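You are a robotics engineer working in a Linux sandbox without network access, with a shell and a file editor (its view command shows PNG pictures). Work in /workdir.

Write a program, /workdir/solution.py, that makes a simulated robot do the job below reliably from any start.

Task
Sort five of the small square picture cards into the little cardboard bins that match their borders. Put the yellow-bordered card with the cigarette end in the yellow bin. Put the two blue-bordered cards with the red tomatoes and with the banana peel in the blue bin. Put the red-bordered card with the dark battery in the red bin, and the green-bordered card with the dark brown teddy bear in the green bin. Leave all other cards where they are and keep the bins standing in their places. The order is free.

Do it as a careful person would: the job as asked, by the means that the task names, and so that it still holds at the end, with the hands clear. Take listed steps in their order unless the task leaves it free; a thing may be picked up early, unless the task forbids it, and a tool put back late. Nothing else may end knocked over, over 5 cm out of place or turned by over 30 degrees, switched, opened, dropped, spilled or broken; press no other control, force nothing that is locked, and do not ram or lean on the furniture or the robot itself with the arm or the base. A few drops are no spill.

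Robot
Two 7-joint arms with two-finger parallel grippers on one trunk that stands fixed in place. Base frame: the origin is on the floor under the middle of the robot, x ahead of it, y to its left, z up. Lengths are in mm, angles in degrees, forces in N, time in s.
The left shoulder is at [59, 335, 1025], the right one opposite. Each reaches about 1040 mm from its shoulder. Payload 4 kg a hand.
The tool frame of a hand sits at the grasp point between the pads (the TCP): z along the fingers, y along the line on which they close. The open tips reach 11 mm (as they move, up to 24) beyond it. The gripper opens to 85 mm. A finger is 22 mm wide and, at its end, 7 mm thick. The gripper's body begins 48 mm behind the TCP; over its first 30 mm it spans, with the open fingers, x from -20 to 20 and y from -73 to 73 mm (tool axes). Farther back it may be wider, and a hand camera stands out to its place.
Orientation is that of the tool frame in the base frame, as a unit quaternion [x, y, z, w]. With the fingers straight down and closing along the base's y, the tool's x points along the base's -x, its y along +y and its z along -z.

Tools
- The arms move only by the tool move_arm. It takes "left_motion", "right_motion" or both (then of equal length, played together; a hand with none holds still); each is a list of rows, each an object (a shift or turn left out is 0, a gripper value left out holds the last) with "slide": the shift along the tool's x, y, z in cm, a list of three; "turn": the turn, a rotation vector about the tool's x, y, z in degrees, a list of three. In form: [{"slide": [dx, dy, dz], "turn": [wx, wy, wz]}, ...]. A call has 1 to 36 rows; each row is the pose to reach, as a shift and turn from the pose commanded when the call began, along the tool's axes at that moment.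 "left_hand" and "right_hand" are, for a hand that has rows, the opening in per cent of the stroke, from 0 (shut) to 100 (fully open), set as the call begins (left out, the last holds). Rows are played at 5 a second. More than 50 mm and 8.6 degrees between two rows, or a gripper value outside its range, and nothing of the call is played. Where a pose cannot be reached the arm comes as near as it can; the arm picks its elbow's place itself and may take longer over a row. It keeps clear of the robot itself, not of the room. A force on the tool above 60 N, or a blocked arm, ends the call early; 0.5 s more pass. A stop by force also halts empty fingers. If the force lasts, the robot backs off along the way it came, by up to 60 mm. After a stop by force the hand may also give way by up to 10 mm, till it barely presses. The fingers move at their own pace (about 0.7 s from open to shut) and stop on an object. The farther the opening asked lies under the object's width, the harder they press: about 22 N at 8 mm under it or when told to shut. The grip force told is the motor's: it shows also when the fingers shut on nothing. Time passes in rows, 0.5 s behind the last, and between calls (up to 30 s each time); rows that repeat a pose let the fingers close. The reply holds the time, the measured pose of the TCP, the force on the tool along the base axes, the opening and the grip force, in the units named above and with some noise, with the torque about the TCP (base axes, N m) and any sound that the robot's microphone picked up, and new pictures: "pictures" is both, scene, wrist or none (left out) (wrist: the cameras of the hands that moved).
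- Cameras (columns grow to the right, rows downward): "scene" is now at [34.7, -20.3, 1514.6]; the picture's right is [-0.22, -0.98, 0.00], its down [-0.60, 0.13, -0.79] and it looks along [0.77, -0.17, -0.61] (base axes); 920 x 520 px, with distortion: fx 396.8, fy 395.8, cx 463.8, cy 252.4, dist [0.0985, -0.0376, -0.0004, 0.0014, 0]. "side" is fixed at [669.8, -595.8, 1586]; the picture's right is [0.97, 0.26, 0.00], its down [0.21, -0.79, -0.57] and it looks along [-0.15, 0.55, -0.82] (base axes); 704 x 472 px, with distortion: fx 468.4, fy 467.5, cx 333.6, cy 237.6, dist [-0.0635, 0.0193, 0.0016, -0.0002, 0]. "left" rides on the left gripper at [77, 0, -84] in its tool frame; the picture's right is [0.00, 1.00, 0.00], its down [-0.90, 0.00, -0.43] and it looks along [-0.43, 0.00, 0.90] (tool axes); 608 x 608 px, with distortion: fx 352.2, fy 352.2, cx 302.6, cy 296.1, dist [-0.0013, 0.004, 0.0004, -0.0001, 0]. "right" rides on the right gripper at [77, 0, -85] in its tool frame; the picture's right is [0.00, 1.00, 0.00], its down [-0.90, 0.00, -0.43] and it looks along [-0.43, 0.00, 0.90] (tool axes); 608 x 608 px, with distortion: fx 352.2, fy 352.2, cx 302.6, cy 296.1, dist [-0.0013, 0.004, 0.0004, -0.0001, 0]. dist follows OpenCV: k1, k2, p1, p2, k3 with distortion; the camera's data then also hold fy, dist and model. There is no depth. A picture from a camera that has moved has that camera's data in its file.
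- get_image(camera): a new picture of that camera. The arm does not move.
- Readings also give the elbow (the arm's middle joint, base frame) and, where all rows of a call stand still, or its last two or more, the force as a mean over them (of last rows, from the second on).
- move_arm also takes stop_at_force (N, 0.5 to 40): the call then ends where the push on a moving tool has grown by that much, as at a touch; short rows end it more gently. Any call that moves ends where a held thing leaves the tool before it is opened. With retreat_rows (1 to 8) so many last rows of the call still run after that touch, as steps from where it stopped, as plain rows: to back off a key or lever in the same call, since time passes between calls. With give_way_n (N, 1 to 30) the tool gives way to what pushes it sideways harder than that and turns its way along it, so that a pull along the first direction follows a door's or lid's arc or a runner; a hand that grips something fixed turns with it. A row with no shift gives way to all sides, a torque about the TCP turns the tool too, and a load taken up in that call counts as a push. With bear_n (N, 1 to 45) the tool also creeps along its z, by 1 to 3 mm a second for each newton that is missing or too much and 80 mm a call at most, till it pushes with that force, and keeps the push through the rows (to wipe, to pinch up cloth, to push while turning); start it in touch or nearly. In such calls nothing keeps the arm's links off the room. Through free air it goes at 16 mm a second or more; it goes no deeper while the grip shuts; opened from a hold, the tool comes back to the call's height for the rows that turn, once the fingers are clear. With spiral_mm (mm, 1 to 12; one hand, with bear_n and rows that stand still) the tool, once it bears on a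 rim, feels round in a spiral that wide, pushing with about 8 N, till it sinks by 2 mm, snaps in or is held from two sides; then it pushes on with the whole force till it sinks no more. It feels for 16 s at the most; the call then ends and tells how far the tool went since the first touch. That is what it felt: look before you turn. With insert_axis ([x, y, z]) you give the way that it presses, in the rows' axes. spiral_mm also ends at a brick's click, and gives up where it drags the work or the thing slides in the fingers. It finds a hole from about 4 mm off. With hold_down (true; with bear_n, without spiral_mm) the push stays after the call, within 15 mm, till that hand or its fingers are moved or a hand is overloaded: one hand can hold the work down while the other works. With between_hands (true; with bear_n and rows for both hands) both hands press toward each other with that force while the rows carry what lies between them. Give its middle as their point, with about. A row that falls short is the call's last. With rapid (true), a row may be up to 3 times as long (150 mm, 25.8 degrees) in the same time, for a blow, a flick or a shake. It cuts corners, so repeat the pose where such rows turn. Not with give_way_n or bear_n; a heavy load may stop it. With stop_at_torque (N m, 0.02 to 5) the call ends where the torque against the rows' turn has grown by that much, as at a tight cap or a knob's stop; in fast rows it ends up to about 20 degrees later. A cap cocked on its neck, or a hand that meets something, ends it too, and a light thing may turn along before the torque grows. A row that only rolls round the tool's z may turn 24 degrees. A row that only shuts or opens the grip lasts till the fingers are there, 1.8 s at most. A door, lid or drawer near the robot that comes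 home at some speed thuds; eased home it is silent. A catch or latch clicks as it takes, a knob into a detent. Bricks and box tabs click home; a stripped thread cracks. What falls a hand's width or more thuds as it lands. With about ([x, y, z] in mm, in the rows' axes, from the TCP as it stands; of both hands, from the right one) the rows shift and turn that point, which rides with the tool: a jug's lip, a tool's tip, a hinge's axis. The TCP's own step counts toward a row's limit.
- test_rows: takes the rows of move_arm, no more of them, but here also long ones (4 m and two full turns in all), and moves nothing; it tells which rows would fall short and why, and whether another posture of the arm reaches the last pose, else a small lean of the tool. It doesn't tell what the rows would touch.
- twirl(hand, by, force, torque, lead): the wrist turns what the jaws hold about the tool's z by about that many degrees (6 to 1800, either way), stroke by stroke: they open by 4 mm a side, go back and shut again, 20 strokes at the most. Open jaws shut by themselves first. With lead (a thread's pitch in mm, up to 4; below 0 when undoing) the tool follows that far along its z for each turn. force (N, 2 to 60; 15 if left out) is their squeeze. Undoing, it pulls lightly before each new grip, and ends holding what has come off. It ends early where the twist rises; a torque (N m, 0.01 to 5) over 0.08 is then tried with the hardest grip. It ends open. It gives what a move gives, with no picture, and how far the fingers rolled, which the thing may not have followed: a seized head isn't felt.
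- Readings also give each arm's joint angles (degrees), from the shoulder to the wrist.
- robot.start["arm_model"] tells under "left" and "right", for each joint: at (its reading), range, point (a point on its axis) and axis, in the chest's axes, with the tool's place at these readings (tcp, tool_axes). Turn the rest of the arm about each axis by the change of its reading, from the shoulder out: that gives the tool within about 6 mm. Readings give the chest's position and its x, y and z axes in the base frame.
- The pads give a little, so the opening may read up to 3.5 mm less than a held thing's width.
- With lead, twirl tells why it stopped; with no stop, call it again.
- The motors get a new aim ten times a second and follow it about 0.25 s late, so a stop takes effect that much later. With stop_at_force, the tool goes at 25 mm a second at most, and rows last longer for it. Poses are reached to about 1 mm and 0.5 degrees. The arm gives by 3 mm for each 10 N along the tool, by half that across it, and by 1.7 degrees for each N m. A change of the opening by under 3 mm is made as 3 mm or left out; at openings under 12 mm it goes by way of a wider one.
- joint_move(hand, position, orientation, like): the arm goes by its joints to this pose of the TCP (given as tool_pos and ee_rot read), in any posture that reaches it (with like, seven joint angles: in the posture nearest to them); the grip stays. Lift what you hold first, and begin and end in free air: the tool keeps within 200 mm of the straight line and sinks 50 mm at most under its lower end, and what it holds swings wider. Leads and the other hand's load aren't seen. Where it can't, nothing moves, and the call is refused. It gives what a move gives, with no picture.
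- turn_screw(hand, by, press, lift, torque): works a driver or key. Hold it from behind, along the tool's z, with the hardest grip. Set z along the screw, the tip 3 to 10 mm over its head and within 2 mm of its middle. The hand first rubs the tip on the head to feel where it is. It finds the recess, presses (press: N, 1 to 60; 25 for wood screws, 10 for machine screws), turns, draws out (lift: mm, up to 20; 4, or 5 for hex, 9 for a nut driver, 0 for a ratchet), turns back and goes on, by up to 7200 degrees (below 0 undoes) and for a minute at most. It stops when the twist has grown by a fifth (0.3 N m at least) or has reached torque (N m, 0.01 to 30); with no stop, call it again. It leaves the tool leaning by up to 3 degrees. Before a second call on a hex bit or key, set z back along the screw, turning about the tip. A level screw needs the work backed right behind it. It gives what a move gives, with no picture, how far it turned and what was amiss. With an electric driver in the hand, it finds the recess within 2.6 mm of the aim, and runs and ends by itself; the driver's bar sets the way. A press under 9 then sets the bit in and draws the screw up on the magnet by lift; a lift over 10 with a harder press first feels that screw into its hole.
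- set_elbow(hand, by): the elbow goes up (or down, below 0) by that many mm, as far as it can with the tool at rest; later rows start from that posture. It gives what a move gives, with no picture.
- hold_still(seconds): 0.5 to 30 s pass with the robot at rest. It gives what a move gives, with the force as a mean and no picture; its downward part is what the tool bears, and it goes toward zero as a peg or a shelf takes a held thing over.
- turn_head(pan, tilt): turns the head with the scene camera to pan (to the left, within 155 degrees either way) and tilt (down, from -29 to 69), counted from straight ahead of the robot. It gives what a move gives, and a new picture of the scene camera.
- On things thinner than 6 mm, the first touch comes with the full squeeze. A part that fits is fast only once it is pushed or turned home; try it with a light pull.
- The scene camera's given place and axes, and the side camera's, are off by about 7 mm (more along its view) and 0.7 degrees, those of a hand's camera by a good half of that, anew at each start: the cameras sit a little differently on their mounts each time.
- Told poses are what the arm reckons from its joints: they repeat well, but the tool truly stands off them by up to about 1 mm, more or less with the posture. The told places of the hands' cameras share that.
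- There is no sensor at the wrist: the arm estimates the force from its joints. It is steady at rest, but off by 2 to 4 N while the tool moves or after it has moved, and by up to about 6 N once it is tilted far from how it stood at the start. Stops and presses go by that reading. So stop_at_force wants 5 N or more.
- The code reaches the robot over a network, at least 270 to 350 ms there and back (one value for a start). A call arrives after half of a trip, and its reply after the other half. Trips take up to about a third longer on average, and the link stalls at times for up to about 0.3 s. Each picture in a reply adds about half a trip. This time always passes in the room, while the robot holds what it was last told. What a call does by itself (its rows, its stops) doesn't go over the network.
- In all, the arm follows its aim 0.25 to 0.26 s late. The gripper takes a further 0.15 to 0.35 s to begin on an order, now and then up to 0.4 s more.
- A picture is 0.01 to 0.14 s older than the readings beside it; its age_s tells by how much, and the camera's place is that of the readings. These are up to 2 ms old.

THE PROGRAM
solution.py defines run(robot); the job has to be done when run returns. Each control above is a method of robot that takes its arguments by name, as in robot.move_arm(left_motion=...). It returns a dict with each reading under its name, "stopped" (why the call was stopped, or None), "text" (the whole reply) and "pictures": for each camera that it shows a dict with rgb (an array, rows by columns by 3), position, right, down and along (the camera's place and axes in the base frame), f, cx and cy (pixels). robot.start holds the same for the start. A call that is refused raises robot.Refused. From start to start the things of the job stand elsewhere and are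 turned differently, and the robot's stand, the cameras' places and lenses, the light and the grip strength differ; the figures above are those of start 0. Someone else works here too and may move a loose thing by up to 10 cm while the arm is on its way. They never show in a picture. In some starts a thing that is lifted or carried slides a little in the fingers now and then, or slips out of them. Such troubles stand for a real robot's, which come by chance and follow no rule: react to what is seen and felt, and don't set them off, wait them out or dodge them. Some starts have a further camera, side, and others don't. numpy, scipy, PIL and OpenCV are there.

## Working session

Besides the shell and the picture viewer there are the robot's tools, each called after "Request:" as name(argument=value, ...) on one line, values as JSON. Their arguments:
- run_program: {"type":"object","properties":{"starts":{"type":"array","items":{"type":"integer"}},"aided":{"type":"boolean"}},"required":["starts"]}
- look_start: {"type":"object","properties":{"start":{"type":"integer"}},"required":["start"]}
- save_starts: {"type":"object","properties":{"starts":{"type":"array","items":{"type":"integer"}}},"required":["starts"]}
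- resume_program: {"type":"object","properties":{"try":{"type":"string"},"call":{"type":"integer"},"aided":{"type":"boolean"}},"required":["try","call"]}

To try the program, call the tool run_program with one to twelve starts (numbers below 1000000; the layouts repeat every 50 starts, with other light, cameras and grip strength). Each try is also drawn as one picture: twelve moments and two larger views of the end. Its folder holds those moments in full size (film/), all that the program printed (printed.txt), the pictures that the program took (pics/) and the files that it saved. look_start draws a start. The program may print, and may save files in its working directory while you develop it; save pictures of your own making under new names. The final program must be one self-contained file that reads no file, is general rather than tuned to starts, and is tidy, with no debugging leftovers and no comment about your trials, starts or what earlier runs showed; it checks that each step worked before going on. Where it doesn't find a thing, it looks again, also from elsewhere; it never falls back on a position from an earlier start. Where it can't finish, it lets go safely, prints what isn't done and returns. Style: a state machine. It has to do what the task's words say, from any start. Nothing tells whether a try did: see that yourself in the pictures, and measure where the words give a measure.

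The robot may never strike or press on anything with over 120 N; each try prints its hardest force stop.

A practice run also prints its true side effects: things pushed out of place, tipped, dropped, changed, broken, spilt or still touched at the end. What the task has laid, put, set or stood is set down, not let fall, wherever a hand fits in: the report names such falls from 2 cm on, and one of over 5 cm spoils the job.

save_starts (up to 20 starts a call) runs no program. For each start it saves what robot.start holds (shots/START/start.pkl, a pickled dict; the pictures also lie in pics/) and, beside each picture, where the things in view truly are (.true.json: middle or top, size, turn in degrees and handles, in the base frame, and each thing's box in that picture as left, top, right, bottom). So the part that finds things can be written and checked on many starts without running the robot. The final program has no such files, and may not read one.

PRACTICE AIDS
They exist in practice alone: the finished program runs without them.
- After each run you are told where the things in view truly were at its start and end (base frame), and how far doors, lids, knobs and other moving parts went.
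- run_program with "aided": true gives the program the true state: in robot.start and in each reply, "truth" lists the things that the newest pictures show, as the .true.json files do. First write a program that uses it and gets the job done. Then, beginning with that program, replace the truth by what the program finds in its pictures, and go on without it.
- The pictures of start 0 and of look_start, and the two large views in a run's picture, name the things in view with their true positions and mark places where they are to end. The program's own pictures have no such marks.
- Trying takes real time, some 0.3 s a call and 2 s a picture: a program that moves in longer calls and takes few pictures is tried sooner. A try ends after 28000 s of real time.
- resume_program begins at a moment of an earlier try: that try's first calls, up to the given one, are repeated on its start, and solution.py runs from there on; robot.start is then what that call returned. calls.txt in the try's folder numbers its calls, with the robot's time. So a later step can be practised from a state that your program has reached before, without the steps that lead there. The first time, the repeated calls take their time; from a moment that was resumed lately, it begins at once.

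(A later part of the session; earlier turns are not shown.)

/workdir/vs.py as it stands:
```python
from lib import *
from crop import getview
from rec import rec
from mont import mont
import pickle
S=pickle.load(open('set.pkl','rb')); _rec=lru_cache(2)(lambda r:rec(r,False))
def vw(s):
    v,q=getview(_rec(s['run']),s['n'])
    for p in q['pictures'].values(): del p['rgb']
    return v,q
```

```bash
cd /workdir && ls && wc -l src/*.py && cat src/p1_cards.py
```

```text
__pycache__
ba.py
build.sh
cal.pkl
crop.py
data.py
dev_tail.py
drops.py
ed.py
exlib.py
exp_bin.py
exp_drop.py
exp_edge.py
exp_flip.py
exp_old.py
fitsk.py
grasps.py
lib.py
mkset.py
mktpl.py
mont.py
mounts.pkl
obs.pkl
pics
rec.py
runs
set.pkl
shots
solution.py
src
src_v1
src_v2
src_v3
start0
summ.py
t10.py
t11.py
t12.py
t13.py
t14.py
t15.py
t16.py
t17.py
t18.py
t19.py
t2.py
t20.py
t21.py
t22.py
t3.py
t4.py
t5.py
t6.py
t7.py
t8.py
t9.py
t_cards.py
tpl.pkl
truth.py
v
vs.py
  289 src/p1_cards.py
  162 src/p2_bins.py
   58 src/p3_hand.py
  188 src/p4_arm.py
  313 src/p5_plan.py
  455 src/p6_job.py
 1465 total
"""Sorts five picture cards into the bins of their borders' colours.

The hands' cameras find the table, the bins and the cards. Job, the state machine, then takes each card through

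    CHOOSE -> APPROACH -> ALIGN -> GRASP -> LIFT -> CARRY -> LOWER -> RELEASE -> VERIFY

and turns aside to SEARCH for what is missing, to DRAG a hemmed-in card clear, to NUDGE one that doesn't lie flat, to
SET_DOWN one that can't be delivered, and to RECOVER from a move that was cut short.

Lengths are in mm and angles in radians unless named otherwise. Places are in the robot's base frame.
"""
from contextlib import suppress
from copy import copy
from dataclasses import dataclass, replace
from enum import Enum, auto
from functools import lru_cache
from itertools import product

import cv2
import numpy as np
from scipy.sparse.csgraph import dijkstra
from scipy.spatial.transform import Rotation

# ---- Geometry and pictures ----

UP = np.array([0.0, 0.0, 1.0])
CORNERS = np.array([(1, 1), (1, -1), (-1, -1), (-1, 1)], float)


def heading(yaw):
    return np.array([np.cos(yaw), np.sin(yaw)])


def wrapped(angle, period=2 * np.pi):
    return (angle + period / 2) % period - period / 2


def turned(points, yaw):
    """Points (..., 2) turned about the origin by yaw (radians)."""
    c, s = np.cos(yaw), np.sin(yaw)
    return np.asarray(points) @ np.array([[c, s], [-s, c]])


def at_height(xy, z):
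    xy = np.asarray(xy, float)
    return np.concatenate([xy, np.broadcast_to(z, xy.shape[:-1])[..., None]], axis=-1)


def square_grid(half, step):
    """Cell centres (n, n, 2) of a square round the origin; x runs along the columns."""
    ticks = np.arange(-half + step / 2, half, step)
    return np.stack(np.meshgrid(ticks, ticks), axis=-1)


def correlation(a, b):
    a, b = a - a.mean(), b - b.mean()
    return float((a * b).sum() / np.sqrt((a * a).sum() * (b * b).sum() + 1e-9))


def refine(residuals, start, steps, tolerance, rounds=5):
    """Gauss-Newton with central differences; residuals far beyond tolerance count little."""
    x = np.array(start, float)
    for _ in range(rounds):
        r = residuals(x)
        slopes = np.column_stack([(residuals(x + d) - residuals(x - d)) / 2 for d in np.diag(steps)])
        weight = 1 / np.sqrt(1 + (r / tolerance) ** 2)
        x -= np.clip(np.linalg.lstsq(slopes * weight[:, None], r * weight, rcond=1e-4)[0], -8, 8) * steps
    return x


class View:
    """A picture with its camera."""

    def __init__(self, picture, position):
        self.rgb = np.asarray(picture["rgb"], np.float32)
        self.position = position
        self.axes = np.array([picture["right"], picture["down"], picture["along"]], float)
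        self.focal = np.array([picture["f"], picture.get("fy", picture["f"])], float)
        self.centre = np.array([picture["cx"], picture["cy"]], float)
        self.dist = np.array(picture.get("dist", np.zeros(5)), float)
        self.clear = np.pad(np.ones(np.subtract(self.rgb.shape[:2], 2), np.uint8), 1)

    def in_frame(self, origin, axes):
        """The same view with its camera given in another frame."""
        view = copy(self)
        view.position, view.axes = (self.position - origin) @ axes, self.axes @ axes
        return view

    def silhouette(self, corners):
        """The outline in the picture of a convex thing with these corners."""
        return cv2.convexHull(self.project(corners.reshape(-1, 3)).astype(np.int32))

    def cover(self, corners):
        """Marks the part of the picture that a convex thing with these corners hides."""
        hull = self.silhouette(corners)
        cv2.fillConvexPoly(self.clear, hull, 0)
        cv2.polylines(self.clear, [hull], True, 0, 7)

    def project(self, points):
        local = (np.asarray(points) - self.position) @ self.axes.T
        flat = np.clip(local[..., :2] / np.maximum(local[..., 2:], 1.0), -1.6, 1.6)
        x, y = flat[..., 0], flat[..., 1]
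        k1, k2, p1, p2, k3 = self.dist
        r2 = x * x + y * y
        radial = 1 + r2 * (k1 + r2 * (k2 + r2 * k3))
        bent = np.stack([x * radial + 2 * p1 * x * y + p2 * (r2 + 2 * x * x),
                         y * radial + 2 * p2 * x * y + p1 * (r2 + 2 * y * y)], axis=-1)
        return bent * self.focal + self.centre

    def cast(self, pixels, z):
        """Where the rays through these pixels meet the level z."""
        flat = (np.reshape(pixels, (-1, 1, 2)) - self.centre) / self.focal
        rays = at_height(cv2.undistortPoints(flat, np.eye(3), self.dist)[:, 0], 1.0) @ self.axes
        return self.position[:2] + rays[:, :2] * (self.position[2] - z) / np.maximum(-rays[:, 2:], 0.2)

    def sample(self, pixels, image=None):
        """The picture (or an image of its size) at an (n, m, 2) array of pixels."""
        image = self.rgb if image is None else image
        return cv2.remap(image, pixels.astype(np.float32), None, cv2.INTER_LINEAR, borderMode=cv2.BORDER_REPLICATE)

    def patch(self, grid, pose, z):
        """The picture at a grid (n, m, 2) that is laid on the level z at pose = (x, y, yaw)."""
        return self.sample(self.project(at_height(pose[:2] + turned(grid, pose[2]), z)))

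    def mm_per_pixel(self, point):
        return float(np.linalg.norm(point - self.position) / self.focal[0])


# ---- Cards ----

CARD_HALF = 15.0
CARD_THICKNESS = 2.7
FACE = square_grid(14.0, 1.0)
FACE_RADIUS = np.abs(FACE).max(axis=-1)
AROUND_FACE = 1.4 * FACE[None, FACE_RADIUS > 13][:, ::3]

BORDER_RGB = {"blue": (0.27, 0.31, 0.67), "yellow": (0.96, 0.91, 0.50),
              "red": (0.77, 0.19, 0.27), "green": (0.66, 0.84, 0.48)}

# Each card: the colour of its border, and a sketch of its picture as strokes (rgb, x0, y0, x1, y1, radius).
CARDS = {
    "cigarette end": ("yellow", [((0.87, 0.57, 0.51), -4.0, 8.2, -1.4, 4.2, 2.1),
                                 ((0.23, 0.20, 0.23), 2.3, -3.3, 4.4, -1.8, 1.1)]),
    "tomato": ("blue", [((0.95, 0.35, 0.34), -2.8, 0.3, -0.8, 0.6, 6.6),
                        ((0.95, 0.42, 0.41), 5.0, 0.0, 6.7, 0.4, 5.9)]),
    "banana peel": ("blue", [((0.99, 0.88, 0.40), -0.1, 4.0, -7.8, -5.0, 1.5),
                             ((0.99, 0.88, 0.40), -1.1, 5.2, -0.7, -6.1, 1.5),
                             ((0.99, 0.88, 0.40), -0.4, 2.5, 6.4, -4.9, 1.7),
                             ((0.46, 0.36, 0.22), -1.0, 9.3, -0.6, 7.1, 0.5)]),
    "battery": ("red", [((0.19, 0.35, 0.68), -2.5, 3.6, 6.9, 3.5, 2.6),
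                        ((0.19, 0.35, 0.68), -3.2, 0.1, 7.1, 0.1, 2.3),
                        ((0.77, 0.83, 0.93), -4.9, 4.3, -5.5, -0.2, 2.6),
                        ((0.87, 0.94, 1.00), 3.0, 1.9, 3.7, 1.7, 1.3)]),
    "teddy bear": ("green", [((0.31, 0.15, 0.19), -3.9, 3.6, -3.4, 3.8, 5.0),
                             ((0.31, 0.15, 0.19), -5.9, 9.5, -8.1, 0.4, 1.8),
                             ((0.31, 0.15, 0.19), 4.6, 1.8, 7.3, 2.1, 6.3),
                             ((0.31, 0.15, 0.19), 9.0, 0.0, 8.1, -6.3, 2.2),
                             ((0.63, 0.20, 0.27), 4.3, 1.2, 7.7, 0.6, 2.2)]),
}


class Lie(Enum):
    FACE_UP = auto()
    FACE_DOWN = auto()
    ON_EDGE = auto()
    ON_RIM = auto()


@dataclass(eq=False)
class Card:
    name: str
    xy: np.ndarray
    yaw: float
    likeness: float
    lie: Lie = Lie.FACE_UP

    def corners(self, z):
        return at_height(self.xy + turned(CARD_HALF * CORNERS, self.yaw), z)


@lru_cache(maxsize=None)
def sketch(name, blur):
    """The card's face on the FACE grid, blurred by so many mm: its colours, and its share in each cell."""
    border, strokes = CARDS[name]
    grid = square_grid(20.0, 0.25)
    image = np.zeros(grid.shape[:2] + (4,), np.float32)
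    image[np.abs(grid).max(axis=-1) < CARD_HALF] = BORDER_RGB[border] + (1.0,)
    image[np.linalg.norm(np.maximum(np.abs(grid) - 9.5, 0), axis=-1) < 3.3] = 1.0
    for rgb, x0, y0, x1, y1, radius in strokes:
        line, offset = np.array([x1 - x0, y1 - y0]), grid - (x0, y0)
        along = np.clip(offset @ line / (line @ line), 0, 1)
        image[np.linalg.norm(offset - along[..., None] * line, axis=-1) < radius, :3] = rgb
    image = cv2.GaussianBlur(image, (0, 0), 4 * blur)[24:-24, 24:-24]
    image = cv2.resize(image, FACE.shape[:2], interpolation=cv2.INTER_AREA)
    return image[..., :3], image[..., 3:]


def whitened(view, pose, z, name, blur):
    """The face seen at pose = (x, y, yaw), freed from the light's colour and from the ground blurred into it."""
    colours, share = sketch(name, blur)
    seen = view.patch(FACE, pose, z) - (1 - share) * view.patch(AROUND_FACE, pose, z).mean(axis=(0, 1))
    light = (seen * colours).sum(axis=(0, 1)) / (colours * colours).sum(axis=(0, 1))
    return seen / np.maximum(light, 1.0), colours


def likeness(view, pose, z, name, blur):
    """How well both the picture and the border agree with the sketch (1 at best)."""
    seen, colours = whitened(view, pose, z, name, blur)
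    return min(correlation(seen[part], colours[part]) for part in (FACE_RADIUS < 11, FACE_RADIUS > 9))


def peaks(ground, response, yaws, least):
    """The poses (x, y, yaw) at which a square filter's response(yaw) over the ground peaks, each with its height."""
    responses = np.array([response(yaw) for yaw in yaws])
    best = responses.max(axis=0)
    rows, columns = np.nonzero((best == cv2.dilate(best, np.ones((13, 13), np.uint8))) & (best > least))
    found = [(np.append(ground[r, c], yaws[responses[:, r, c].argmax()]), best[r, c]) for r, c in zip(rows, columns)]
    return sorted(found, key=lambda peak: -peak[1])


def card_outlines(view, z, centre, half, most):
    """Poses of the strongest pale squares with a darker frame, within half of centre."""
    step = 1.25
    ground = centre + square_grid(half + 22, step)
    pale = view.sample(view.project(at_height(ground, z))).min(axis=-1)
    level = cv2.blur(pale, (27, 27)) + 8

    def response(yaw):
        radius = np.abs(turned(square_grid(20.5 * step, step), -yaw)).max(axis=-1)
        inner, frame = np.exp(-(radius - 11) ** 2), np.exp(-(radius - 15) ** 2 / 3)
        return cv2.filter2D(pale, -1, np.float32(inner / inner.sum() - frame / frame.sum())) / level

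    return [pose for pose, _ in peaks(ground, response, np.radians(np.arange(0, 90, 7.5)), 0.1)[:most]]


def find_cards(view, z, centre, half, most=100):
    """The wanted cards whose faces lie on the level z within half of centre, best first."""
    cards = []
    for outline in card_outlines(view, z, centre, half, most):
        blur = max(0.25, round(3.2 * view.mm_per_pixel(at_height(outline[:2], z))) / 4)
        trials = [(name, outline + (0, 0, quarter * np.pi / 2)) for name in CARDS for quarter in range(4)]
        scores = [likeness(view, pose, z, name, blur) for name, pose in trials]
        if max(scores) < 0.45:
            continue
        name, pose = trials[int(np.argmax(scores))]
        pose = refine(lambda p: np.subtract(*whitened(view, p, z, name, blur)).ravel(), pose, (0.4, 0.4, 0.03), 0.15)
        cards.append(Card(name, pose[:2], pose[2], likeness(view, pose, z, name, blur)))
    return sorted(cards, key=lambda card: -card.likeness)


def find_backs(view, z, centre, half, name):
    """The cards that lie face down within half of centre, given that name: a thin frame round two lines of print."""
    step = 0.85
    ground = centre + square_grid(half + 22, step)
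    pixels = view.project(at_height(ground, z))
    pale = view.sample(pixels, cv2.GaussianBlur(view.rgb, (0, 0), 0.5)).min(axis=-1) + 8
    paper = cv2.morphologyEx(pale, cv2.MORPH_CLOSE, cv2.getStructuringElement(cv2.MORPH_ELLIPSE, (7, 7)))
    ink = cv2.GaussianBlur(np.sqrt(np.maximum(0.98 - pale / paper, 0)) * view.sample(pixels, view.clear), (0, 0), 1.0)

    def response(yaw):
        x, y = np.moveaxis(np.abs(turned(square_grid(24.5 * step, step), -yaw)), -1, 0)
        radius = np.maximum(x, y)
        card = np.float32(radius < 14.5)
        printed = 0.7 * np.exp(-(radius - 12.7) ** 2 / 2.5) + np.exp(-(y - 3.9) ** 2 / 4 - (x - 9).clip(0) ** 2 / 2)
        printed = np.float32(card * (printed - printed[card > 0].mean()))
        spread = cv2.filter2D(ink * ink, -1, card) - cv2.filter2D(ink, -1, card) ** 2 / card.sum()
        return 1.25 * cv2.filter2D(ink, -1, printed / np.linalg.norm(printed)) / np.sqrt(np.maximum(spread, 10))

    found = peaks(ground, response, np.radians(np.arange(0, 180, 4)), 0.75)
    return [Card(name, pose[:2], pose[2], score, Lie.FACE_DOWN) for pose, score in found]


def find_upended(view, z, region, name, least_width):
    """The cards that stand or lean up to the level z in a region (n, 3), given that name: pale patches of their length.

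    The yaw of each runs along its upper edge."""
    within = cv2.fillConvexPoly(np.zeros_like(view.clear), view.silhouette(region), 1) & view.clear
    if not within.any():
        return []
    rgb = cv2.GaussianBlur(view.rgb, (0, 0), 0.8)
    paleness = rgb.min(axis=-1) / (rgb.max(axis=-1) + 10)
    pale = within * (paleness > np.percentile(paleness[within > 0], 30) + 0.24)
    pale = cv2.morphologyEx(pale, cv2.MORPH_CLOSE, np.ones((3, 3), np.uint8))
    cards = []
    for outline in cv2.findContours(pale, cv2.RETR_EXTERNAL, cv2.CHAIN_APPROX_SIMPLE)[0]:
        xy, sides, degrees = cv2.minAreaRect(view.cast(outline, z).astype(np.float32))
        if 19 < max(sides) < 40 and min(sides) > least_width:
            cards.append(Card(name, np.array(xy), np.radians(degrees + 90 * np.argmax(sides)), 1.0, Lie.ON_EDGE))
    return cards
```

```bash
cd /workdir && cat build.sh dev_tail.py ed.py t21.py exp_drop.py
```

```text
#!/bin/bash
cd /workdir; cat src/p*.py > solution.py
[ "$1" = dev ] && cat dev_tail.py >> solution.py
python -m py_compile solution.py && wc -l solution.py


import pickle, time, traceback
_run = run
def run(robot):
    L = open('log.txt', 'w'); REC = []; TR = {}
    TN={'tomato':'tomato card','banana peel':'banana peel card','cigarette end':'cigarette end card','battery':'battery card','teddy bear':'teddy card','yellow':'yellow other-waste bin','blue':'blue kitchen waste bin','red':'red hazardous waste bin','green':'green recycling bin'}
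    def log(*a): print(*a, file=L); L.flush()
    r1 = lambda v: np.round(np.asarray(v, float), 1).tolist()
    def note(rep, args):
        tr = rep.get('truth') or []
        if isinstance(tr, dict): tr = tr['things']
        for t in tr:
            o = TR.get(t['name'])
            if o and (t['name'] in TN.values() or np.linalg.norm(np.subtract(o['centre'], t['centre'])) > 4) and (np.linalg.norm(np.subtract(o['centre'], t['centre'])) > 1.8 or abs(o.get('tilt', 0) - t.get('tilt', 0)) > 3): log('      TRUTH', t['name'], o['centre'], '->', t['centre'], t.get('yaw'), t.get('tilt'))
            TR[t['name']] = t
        q = {k: v for k, v in rep.items() if k != 'pictures'}
        q['pictures'] = {c: {k: v for k, v in p.items() if k != 'rgb'} for c, p in (rep.get('pictures') or {}).items()}
        q['args'] = args; q['TR'] = dict(TR); q['state'] = G.get('STATE'); REC.append(q)
    G = globals(); note(robot.start, None)
    _send = Arm.send
    def send(self, poses, opening=None, look=False, **o):
        r = _send(self, poses, opening, look, **o); s = self.side; rep = self.reply; g = poses[-1]
        note(rep, dict(side=s, goal=(g.point, g.yaw, g.lean), mount=self.mount))
        log(f'   #{len(REC)-1} t{rep["t"]} {s[0]} n{len(poses)}', r1(g.point), 'yaw', round(np.degrees(g.yaw)), 'lean', r1(np.degrees(g.lean)), 'err', r1(self.pose.point - g.point), r1(np.linalg.norm(self.pose.turn_to(g))), 'op', self.opening, rep[s + '_grip_force'], 'F', r1(np.linalg.norm(rep[s + '_force'])), 'PIC' if look else '', (r or '')[:110])
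        return r
    Arm.send = send
    _step = Job.step
    def step(self, state):
        G['STATE'] = (state.name, self.todo[0] if self.todo else None)
        log(state.name, self.todo[:1]); t = time.process_time(); n = _step(self, state); t = time.process_time() - t
        if state.name == 'SURVEY': log('   table', self.table, 'missing', self.missing)
        if state.name in ('CHOOSE', 'APPROACH') and self.plan and n.name in ('APPROACH', 'ALIGN'): log('   plan', self.plan.key, r1(self.plan.cost), self.plan.card_in_view)
        if t > 1.5: log('   cpu', r1(t))
        return n
    Job.step = step
    def err(k, xy): return r1(xy - TR[TN[k]]['centre'][:2]) if TN[k] in TR else ''
    def wrap(name, f):
        o = G[name]
        def w(*a, **k):
            r = o(*a, **k); f(r, *a); return r
        G[name] = w
    wrap('find_cards', lambda r, *a: log('     cards', [(c.name[:3] + '', round(c.likeness, 2), err(c.name, c.xy) or r1(c.xy)) for c in r[:6] if c.likeness > .5]))
    wrap('find_backs', lambda r, *a: log('     backs', [(round(float(c.likeness), 2), r1(c.xy), round(np.degrees(c.yaw)), err(c.name, c.xy)) for c in r[:1]]))
    wrap('find_upended', lambda r, *a: r and log('     upended', [(r1(c.xy), round(np.degrees(c.yaw)), err(c.name, c.xy)) for c in r]))
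    wrap('route', lambda r, *a: len(r) > 1 and log('     route', [r1(p.point[:2]) for p in r]))
    wrap('rim_agreement', lambda r, *a: G['STATE'][0] == 'CARRY' and log('     rim', np.round(r, 2)))
    wrap('find_bin', lambda r, v, z, c: r and log('     bin', c, r1(r.xy), round(np.degrees(r.yaw)), err(c, r.xy)))
    wrap('measure_hold', lambda r, v, h, n, *a: log('     hold', r1(h.middle), r1(np.degrees(np.arctan2(h.axes[2, 0], h.axes[0, 0]))), '->', r and (r1(r.middle), r1(np.degrees(np.arctan2(r.axes[2, 0], r.axes[0, 0])))), round(getattr(G['measure_hold'], 'score', 0), 2)))
    try: _run(robot)
    except Exception: log(traceback.format_exc()); print(traceback.format_exc()[-600:])
    finally: pickle.dump(REC, open('rec.pkl', 'wb')); print('calls', len(REC) - 1, 't', REC[-1]['t'])
def edit(p,*pairs):
    s=open(p).read()
    for a,b in pairs:
        if isinstance(a,tuple):
            i=s.index(a[0]); j=s.index(a[1],i+1) if a[1] else len(s); s=s[:i]+b+s[j:]
        else:
            assert s.count(a)==1,a; s=s.replace(a,b)
    open(p,'w').write(s)
from vs import *
import sys,lib
SHADES=np.column_stack([FACE.reshape(-1,2)/14,np.ones(FACE_RADIUS.size)]).astype(np.float32)
old=lib.whitened
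def new(view, pose, z, name, blur):
    colours, share = sketch(name, blur)
    seen = view.patch(FACE, pose, z) - (1 - share) * view.patch(AROUND_FACE, pose, z).mean(axis=(0, 1))
    light = (seen * colours).sum(axis=(0, 1)) / (colours * colours).sum(axis=(0, 1))
    seen=seen / np.maximum(light, 1.0)
    w=SHADES.T*(colours*colours).sum(-1).ravel()
    shade=SHADES@np.linalg.solve(w@SHADES,SHADES.T@(seen*colours).sum(-1).ravel())
    return seen/np.clip(shade,0.55,1.45).reshape(28,28,1), colours
k=int(sys.argv[1]); lib.whitened=(old,new)[k]; out=[]
L=[s for i,s in enumerate(S) if s['fresh'] and (s['state']=='ALIGN' or i%3==0)]
for s in L:
    v,q=vw(s); half,most=(10,3) if s['state']=='ALIGN' else (140,25)
    cs=find_cards(v,762.7,s['c'][:2] if s['state']!='SEARCH' else v.position[:2],half if s['state']!='SEARCH' else 220,most)
    ok=lambda c:TN[c.name] in q['TR'] and np.linalg.norm(c.xy-q['TR'][TN[c.name]]['centre'][:2])<8
    out.append(dict(s,pos=max([c.likeness for c in cs if ok(c) and c.name==s['name']],default=0),neg=max([c.likeness for c in cs if not ok(c)],default=0)))
pickle.dump(out,open(f'/tmp/w{k}.pkl','wb'))

import collections
DR=collections.Counter(); _carry=Job.carry; RNG=np.random.default_rng(SEED)
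def carry(self):
    if DR[self.name]>=2: return _carry(self)
    DR[self.name]+=1; arm=self.arm
    pose = Releases(arm, self.goal, self.table).best(self.hold)[1]
    others, bins, _ = self.surroundings()
    way = [arm.aim]+[self.raised(p) for p in route(arm.aim, self.raised(pose), others, bins, self.x_range)]
    g=RNG.uniform(-5,10); P=[way[-2].toward(way[-1],s) for s in np.linspace(0,1,200)]
    way[-1]=min(P,key=lambda p:abs(gaps_to_bin(p.to_base(self.hold.middle)*(1,1,0),self.goal,50)-g))
    arm.move(*way[1:],speed=160)
    return State.RELEASE
Job.carry=carry
```

```bash
cd /workdir && cat src/p6_job.py
```

```text
# ---- The job ----

SURE = 0.85  # the likeness that identifies a card anywhere
PLAUSIBLE = 0.7  # the same for a card that is expected at a bin
CONFIRMED = 0.6  # the same for a second look at a card already identified
MOST_ATTEMPTS = 12
MOST_ENTRIES = 5
MOST_MISHAPS = 20
CARRY_CLEARANCE = 16.0


class State(Enum):
    SURVEY = auto()
    CHOOSE = auto()
    SEARCH = auto()
    APPROACH = auto()
    NUDGE = auto()
    DRAG = auto()
    ALIGN = auto()
    GRASP = auto()
    LIFT = auto()
    CARRY = auto()
    LOWER = auto()
    RELEASE = auto()
    SET_DOWN = auto()
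    VERIFY = auto()
    RECOVER = auto()
    FINISH = auto()
    DONE = auto()


class Job:
    """The state machine: each state is the method of its name, and returns the next state."""

    def __init__(self, robot):
        self.robot = robot
        self.arms = [Arm(robot, side) for side in ("left", "right")]
        self.arm = self.arms[1]
        self.table, self.touches = None, []  # the table's height, and the heights at which the fingers met it
        self.x_range = None  # the strip of the table that cards may be carried over
        self.cards, self.bins = {}, {}  # as last seen, by name and by colour
        self.missing = set()  # the names and colours that have to be searched for
        self.sightings = []  # all the cards seen at the last look
        self.todo = list(CARDS)  # the first is the card in work
        self.handled, self.sorted = set(), set()
        self.attempts = dict.fromkeys(CARDS, 0)
        self.failed = {name: [] for name in CARDS}  # the keys of the grasps that didn't work
        self.plan = self.hold = self.release_pose = None
        self.entries = self.mishaps = 0  # how often the held card was brought to its bin; moves cut short

    def run(self):
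        state = State.SURVEY
        while state is not State.DONE:
            try:
                state = self.step(state)
            except (Interrupted, self.robot.Refused) as trouble:
                print(f"{state.name} was cut short: {trouble}")
                self.mishaps += 1
                state = State.RECOVER if self.mishaps < MOST_MISHAPS else State.FINISH
        for name, (colour, _) in CARDS.items():
            if name not in self.sorted:
                print(f"Not done: the {name} card was not seen in the {colour} bin.")

    def step(self, state):
        return getattr(self, state.name.lower())()

    # What is known

    @property
    def name(self):
        return self.todo[0]

    @property
    def card(self):
        return self.cards[self.name]

    @property
    def others(self):
        return [card for name, card in self.cards.items() if name != self.name]

    @property
    def colour(self):
        return CARDS[self.name][0]

    @property
    def goal(self):
        return self.bins[self.colour]

    @property
    def rim(self):
        return self.table + BIN_HEIGHT

    @property
    def face(self):
        return self.table + CARD_THICKNESS

    def surroundings(self, sightings=()):
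        """What the hand has to keep clear of near the card in work: the other cards, the bins and the table."""
        others = [card for card in self.others if card.name not in self.sorted]
        others += [card for card in sightings if np.linalg.norm(card.xy - self.card.xy) > 28]
        return others, list(self.bins.values()), self.table

    def note_bins(self, view):
        """Takes down the bins in this view; gives their colours."""
        seen = {colour: find_bin(view, self.rim, colour) for colour in BORDER_RGB}
        seen = {colour: place for colour, place in seen.items() if place}
        self.bins.update(seen)
        self.missing -= set(seen)
        return set(seen)

    def credible(self, card):
        """Whether to trust a sighting. Bins shade, tint and hide cards, so less will do for one expected at a bin."""
        expected = card.name in self.cards and np.linalg.norm(card.xy - self.cards[card.name].xy) < 110
        gap = min(gap_to_bin(card.xy, place) for place in self.bins.values())
        return card.likeness > (PLAUSIBLE if expected and gap < 32 else SURE)

    def note_cards(self, sightings):
        """Takes down the best credible sighting of each card; gives their names."""
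        seen = {card.name: card for card in sorted(filter(self.credible, sightings), key=lambda card: card.likeness)}
        for name, card in seen.items():
            goal = self.bins.get(CARDS[name][0])
            if goal and lies_in(card.xy, goal) and card.lie is not Lie.ON_RIM:
                self.sorted.add(name)
            if name in self.cards and np.linalg.norm(card.xy - self.cards[name].xy) > 20:
                self.failed[name].clear()
        self.cards.update(seen)
        self.missing -= set(seen)
        return set(seen)

    def note_scene(self, views, level):
        """Takes down the bins and the cards in these views, if there are bins on that level; tells if there are."""
        self.table, self.bins, self.missing = level - CARD_THICKNESS / 2, {}, set(CARDS) | set(BORDER_RGB)
        for view in views:
            self.note_bins(view)
        if len(self.bins) < 2:
            return False
        self.note_cards([card for view in views for card in find_cards(view, self.face, view.position[:2], 300)])
        xs = [thing.xy[0] for thing in [*self.cards.values(), *self.bins.values()]]
        self.x_range = (min(xs) - 15, max(xs) + 60)
        return True

    def fallen_on_rim(self, view):
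        """Sightings of the card in work lying on a bin's rim, either way up."""
        xy, z = self.card.xy, self.rim + CARD_THICKNESS
        cards = find_cards(view, z, xy, 50, 5) + find_backs(view, z, xy, 50, self.name)
        return [replace(card, lie=Lie.ON_RIM) for card in cards if card.name == self.name and card.likeness > SURE]

    def fallen_face_down(self, view):
        """Sightings of a card's back where no other card is known to show it."""
        taken = [card.xy for card in self.others if card.lie is not Lie.FACE_UP]
        return [back for back in find_backs(view, self.face, self.card.xy, 100, self.name)
                if all(np.linalg.norm(back.xy - xy) > 12 for xy in taken)]

    def fallen_on_edge(self, view):
        """Sightings of the card in work standing or leaning: in its bin, or else on the table."""
        xy, top = self.card.xy, self.table + 25
        for card in self.others:
            if card in self.sightings or not lies_in(xy, self.goal):  # else it may lie under the card in work
                view.cover(card.corners(self.face))
        inside = find_upended(view, top, self.goal.rim(self.rim, inset=3), self.name, 6)
        if inside and gap_to_bin(xy, self.goal) < 25:
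            return inside
        for place in self.bins.values():
            view.cover(np.array([place.rim(self.table), place.rim(self.rim)]))
        return [card for card in find_upended(view, top, at_height(xy + 110 * CORNERS, top), self.name, 2)
                if np.linalg.norm(card.xy - xy) < 60]

    def spot(self, view):
        """Takes down what this view shows round the card in work; tells whether the card itself is there."""
        self.note_bins(view)
        self.sightings = find_cards(view, self.face, self.card.xy, 140, 25)
        if self.name not in self.handled:
            return self.name in self.note_cards(self.sightings)
        return (self.name in self.note_cards(self.sightings + self.fallen_on_rim(view))
                or self.name in self.note_cards(self.fallen_face_down(view))
                or self.name in self.note_cards(self.fallen_on_edge(view)))

    def check_grip(self):
        if not self.arm.holds_something:
            raise Interrupted("the fingers are empty")

    def check_hold(self, view):
        """Takes down how the card sits in the fingers; tells whether it has kept its seat."""
        self.check_grip()
        before, pose = self.hold, self.arm.pose
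        self.hold = measure_hold(view.in_frame(pose.point, pose.axes), before, self.name)
        return np.linalg.norm(self.hold.corners() - before.corners(), axis=1).max() < 2.5

    def forget_hold(self):
        self.card.xy, self.hold = self.arm.pose.to_base(self.hold.middle)[:2], None

    # Moves

    def raised(self, pose):
        """The pose, lifted if need be so that the hand and its card pass over the bins."""
        points = gripper_points(GRIP_OPENING)
        if self.hold:
            points = np.concatenate([points, self.hold.corners()])
        return pose.shifted(UP * max(0.0, self.rim + CARRY_CLEARANCE - pose.to_base(points)[:, 2].min()))

    def rise(self):
        clear = self.raised(self.arm.aim)
        if clear.point[2] - self.arm.aim.point[2] > 4:
            self.arm.move(clear, speed=80)

    def use(self, arm):
        """Makes this the working arm, with the other one out of its way."""
        if arm is not self.arm:
            self.rise()
            self.arm.park()
            self.arm = arm

    def nearest_arm(self, xy):
        """The arm whose shoulder is nearest, with a bonus for the working one."""
        return min(self.arms, key=lambda arm: np.linalg.norm(xy - arm.shoulder[:2]) - 60 * (arm is self.arm))

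    def look_at(self, xy, height, opening=None):
        self.rise()
        pose = self.raised(self.arm.viewpoint(at_height(xy, self.table), height))
        return self.arm.move(pose, opening=opening, look=True)

    def carry_over(self, pose):
        """Takes the held card round the bins to over this pose; gives the view from there."""
        self.rise()
        others, bins, _ = self.surroundings()
        way = route(self.arm.aim, self.raised(pose), others, bins, self.x_range)
        return self.arm.move(*map(self.raised, way), speed=160, look=True)

    def locate_goal(self, view):
        """Takes down the goal bin's place from this close view, or else from a look around; tells if it was found."""
        view.cover(self.arm.pose.to_base(self.hold.corners()))
        place = fit_rim(view, self.goal, self.rim, self.colour)
        visible, agreeing = rim_agreement(view, place, self.rim, self.colour)
        if visible > 0.35 and agreeing > 0.78:
            self.bins[self.colour] = place
            return True
        outward = heading(self.arm.bearing(place.xy))
        return any(self.colour in self.note_bins(self.look_at(place.xy + way * outward, 300)) for way in (0, -90, 90))

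    def grasp_failed(self):
        self.failed[self.name].append(self.plan.key)
        return State.VERIFY

    # States

    def survey(self):
        """Two pictures from each hand give the cameras' true places, the table's height, the bins and the cards."""
        for arm in self.arms:
            arm.unwind()
        for x in (730.0, 620.0, 820.0):
            pairs = []
            for arm in self.arms:
                stations = [arm.viewpoint(np.array([x, arm.sign * y, arm.shoulder[2]]), 190) for y in (120, 380)]
                pairs.append([arm.move(station, look=True) for station in stations])
                arm.calibrate(pairs[-1])
            if any(self.note_scene(sum(pairs, []), level) for level in levels(pairs)):
                self.arms[0].park()
                return State.CHOOSE
        print("No table with bins was found.")
        return State.DONE

    def choose(self):
        """Takes the next card, and the arm that suits it. A card that gives trouble waits for the others."""
        self.plan = None
        self.todo = [name for name in self.todo if name not in self.sorted and self.attempts[name] < MOST_ATTEMPTS]
        self.todo.sort(key=lambda name: self.attempts[name] // 4)
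        if not self.todo:
            return State.FINISH
        self.attempts[self.name] += 1
        if {self.name, self.colour} & self.missing:
            return State.SEARCH
        self.plan = plan_grasp(self.arms, self.card, self.goal, self.failed[self.name], *self.surroundings())
        self.use(self.plan.arm if self.plan else self.nearest_arm(self.card.xy))
        return State.APPROACH

    def search(self):
        """Looks for a missing card or bin all over the table, near its last place first."""
        wanted = {self.name, self.colour} & self.missing
        last = [thing.xy for key, thing in {**self.cards, **self.bins}.items() if key in wanted]
        spots = [place.xy for place in self.bins.values()]
        spots += [np.array(xy, float) for xy in product((590, 750, 910), (-420, -140, 140, 420))]
        spots.sort(key=lambda xy: np.linalg.norm(xy - last[0]) if last else -self.arm.sign * xy[1])
        for xy in spots:
            self.use(self.nearest_arm(xy))
            view = self.look_at(xy, 340)
            self.note_bins(view)
            self.note_cards(find_cards(view, self.face, xy, 220, 50))
            if not wanted & self.missing:
                return State.CHOOSE
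        self.attempts[self.name] += MOST_ATTEMPTS // 2
        return State.CHOOSE

    def approach(self):
        """Looks at the card and what stands round it from straight above, and settles how to take it."""
        expected = self.card.xy
        if not self.spot(self.look_at(expected, 280, opening=APPROACH_OPENING)):
            return State.VERIFY
        if np.linalg.norm(self.card.xy - expected) > 25 or self.name in self.sorted:
            return State.CHOOSE
        card, arms = self.card, sorted(self.arms, key=lambda arm: arm is not self.arm)
        others, bins, table = self.surroundings(self.sightings)
        if card.lie is Lie.ON_RIM:
            self.plan, state = plan_tip(arms, card, self.goal, bins, table), State.NUDGE
        elif card.lie is Lie.ON_EDGE:
            self.plan, state = plan_topple(arms, card, bins, table), State.NUDGE
        else:
            for arm in arms:
                self.plan = plan_grasp([arm], card, self.goal, self.failed[self.name], others, bins, table)
                if self.plan:
                    return State.ALIGN
            self.plan, state = plan_drag(arms, card, others, bins, table), State.DRAG
        if self.plan:
            return state
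        self.attempts[self.name] += MOST_ATTEMPTS // 2
        return State.CHOOSE

    def nudge(self):
        """Gives the card a light push with the shut fingers, so that it comes to lie flat."""
        arm, pose = self.plan.arm, self.plan.pose
        self.use(arm)
        arm.move(self.raised(pose), opening=0)
        if not arm.feel(pose, speed=25):
            arm.feel(pose.shifted(self.plan.stroke), speed=10)
        return State.VERIFY

    def drag(self):
        """Draws the card clear of what hems it in, under the shut finger tips."""
        arm, pose = self.plan.arm, self.plan.pose
        self.use(arm)
        arm.move(self.raised(pose), opening=0)
        if not arm.feel(pose.shifted(8 * UP), speed=25) and arm.feel(pose.shifted(-12 * UP), speed=10):
            pressed = arm.aim.shifted(-2 * UP)
            arm.move(pressed, pressed.shifted(self.plan.stroke), speed=20)
        return State.VERIFY

    def align(self):
        """Brings the open fingers just over the card, and corrects the grasp by a close picture."""
        arm, pose, card = self.plan.arm, self.plan.pose, self.card
        self.use(arm)
        arm.move(self.raised(pose), opening=APPROACH_OPENING)
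        if arm.feel(pose.shifted(ALIGN_HEIGHT * UP), speed=25, look=True):
            return self.grasp_failed()
        if card.lie is Lie.FACE_DOWN:
            seen = find_backs(arm.view(), self.face, card.xy, 10, card.name)
        else:
            seen = [each for each in find_cards(arm.view(), self.face, card.xy, 10, 3)
                    if each.name == card.name and each.likeness > CONFIRMED]
        if not seen:
            return self.grasp_failed() if self.plan.card_in_view else State.GRASP
        self.cards[self.name] = seen[0]
        if not near(card, self.card, np.pi / 2):
            return self.grasp_failed()
        self.plan.pose = pose.following(card, self.card)
        return State.GRASP

    def grasp(self):
        """Sets the finger tips on the table beside the card and closes them gently."""
        arm, pose = self.arm, self.plan.pose
        touched = arm.feel(pose.shifted(8 * UP), pose.shifted(-12 * UP), speed=10)
        ground = arm.pose.to_base(gripper_points(APPROACH_OPENING))[:, 2].min()
        if not touched or ground > self.table + 7:
            return self.grasp_failed()
        self.plan.pose = arm.pose
        self.handled.add(self.name)
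        arm.set_fingers(GRIP_OPENING)
        if not arm.holds_something or abs(arm.opening - 2 * CARD_HALF) > 1.6:
            arm.set_fingers(APPROACH_OPENING)
            return self.grasp_failed()
        self.touches.append(ground)
        self.table = min(self.touches)
        self.hold, self.entries = hold_from(arm.pose, self.card.xy, ground), 0
        return State.LIFT

    def lift(self):
        """Raises the card over the rims and sees how it sits."""
        self.check_hold(self.arm.move(self.raised(self.arm.aim), speed=80, look=True))
        return State.CARRY

    def carry(self):
        """Takes the card to over its bin, and corrects the way in by a close picture."""
        self.entries += 1
        place = self.goal
        pose = Releases(self.arm, place, self.table).best(self.hold)[1]
        if pose is None or self.entries > MOST_ENTRIES:
            return State.SET_DOWN
        view = self.carry_over(pose)
        seated = self.check_hold(view)
        if not self.locate_goal(view):
            self.missing.add(self.colour)
            return State.SET_DOWN
        self.release_pose = pose.following(place, self.goal)
        return State.LOWER if seated and near(place, self.goal, 2 * np.pi) else State.CARRY

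    def lower(self):
        """Goes down into the bin as far as the hand fits."""
        arm, pose, above = self.arm, self.release_pose, self.raised(self.release_pose)
        if np.linalg.norm(above.point - arm.aim.point) > 10:
            arm.move(above)
        arm.feel(above, pose, speed=25)
        self.check_grip()
        return State.RELEASE if arm.pose.point[2] < pose.point[2] + 5 else State.CARRY

    def release(self):
        """Opens the fingers no wider than there is room for in a bin."""
        self.forget_hold()
        self.arm.set_fingers(RELEASE_OPENING)
        return State.VERIFY

    def set_down(self):
        """Lays the card back where it came from."""
        self.carry_over(self.plan.pose)
        self.arm.feel(self.plan.pose.shifted(2 * UP), speed=20)
        self.forget_hold()
        self.arm.set_fingers(APPROACH_OPENING)
        return self.grasp_failed()

    def verify(self):
        """Looks where the card is now, in its bin or elsewhere: from straight above, and then from round about."""
        self.missing.add(self.name)
        for aside in [(0, 0), *(55 * CORNERS)]:
            if self.spot(self.look_at(self.card.xy + aside, 280)):
                break
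        return State.CHOOSE

    def recover(self):
        """Goes on after a move that was cut short."""
        if self.x_range is None:
            return State.SURVEY
        if self.hold and self.arm.holds_something:
            return State.SET_DOWN
        if self.hold:
            print(f"The {self.name} card slipped out of the fingers.")
            return State.RELEASE
        self.rise()
        self.arm.park()
        self.arm.unwind()
        return self.grasp_failed() if isinstance(self.plan, Grasp) else State.CHOOSE

    def finish(self):
        """Lays down what may still be held, and takes the hand away."""
        arm = self.arm
        with suppress(Interrupted, self.robot.Refused):
            if self.hold:
                arm.feel(arm.aim.shifted((self.table - arm.aim.point[2]) * UP), speed=20)
                self.release()
            if self.bins:
                self.rise()
            arm.park()
        return State.DONE


def run(robot):
    Job(robot).run()
```

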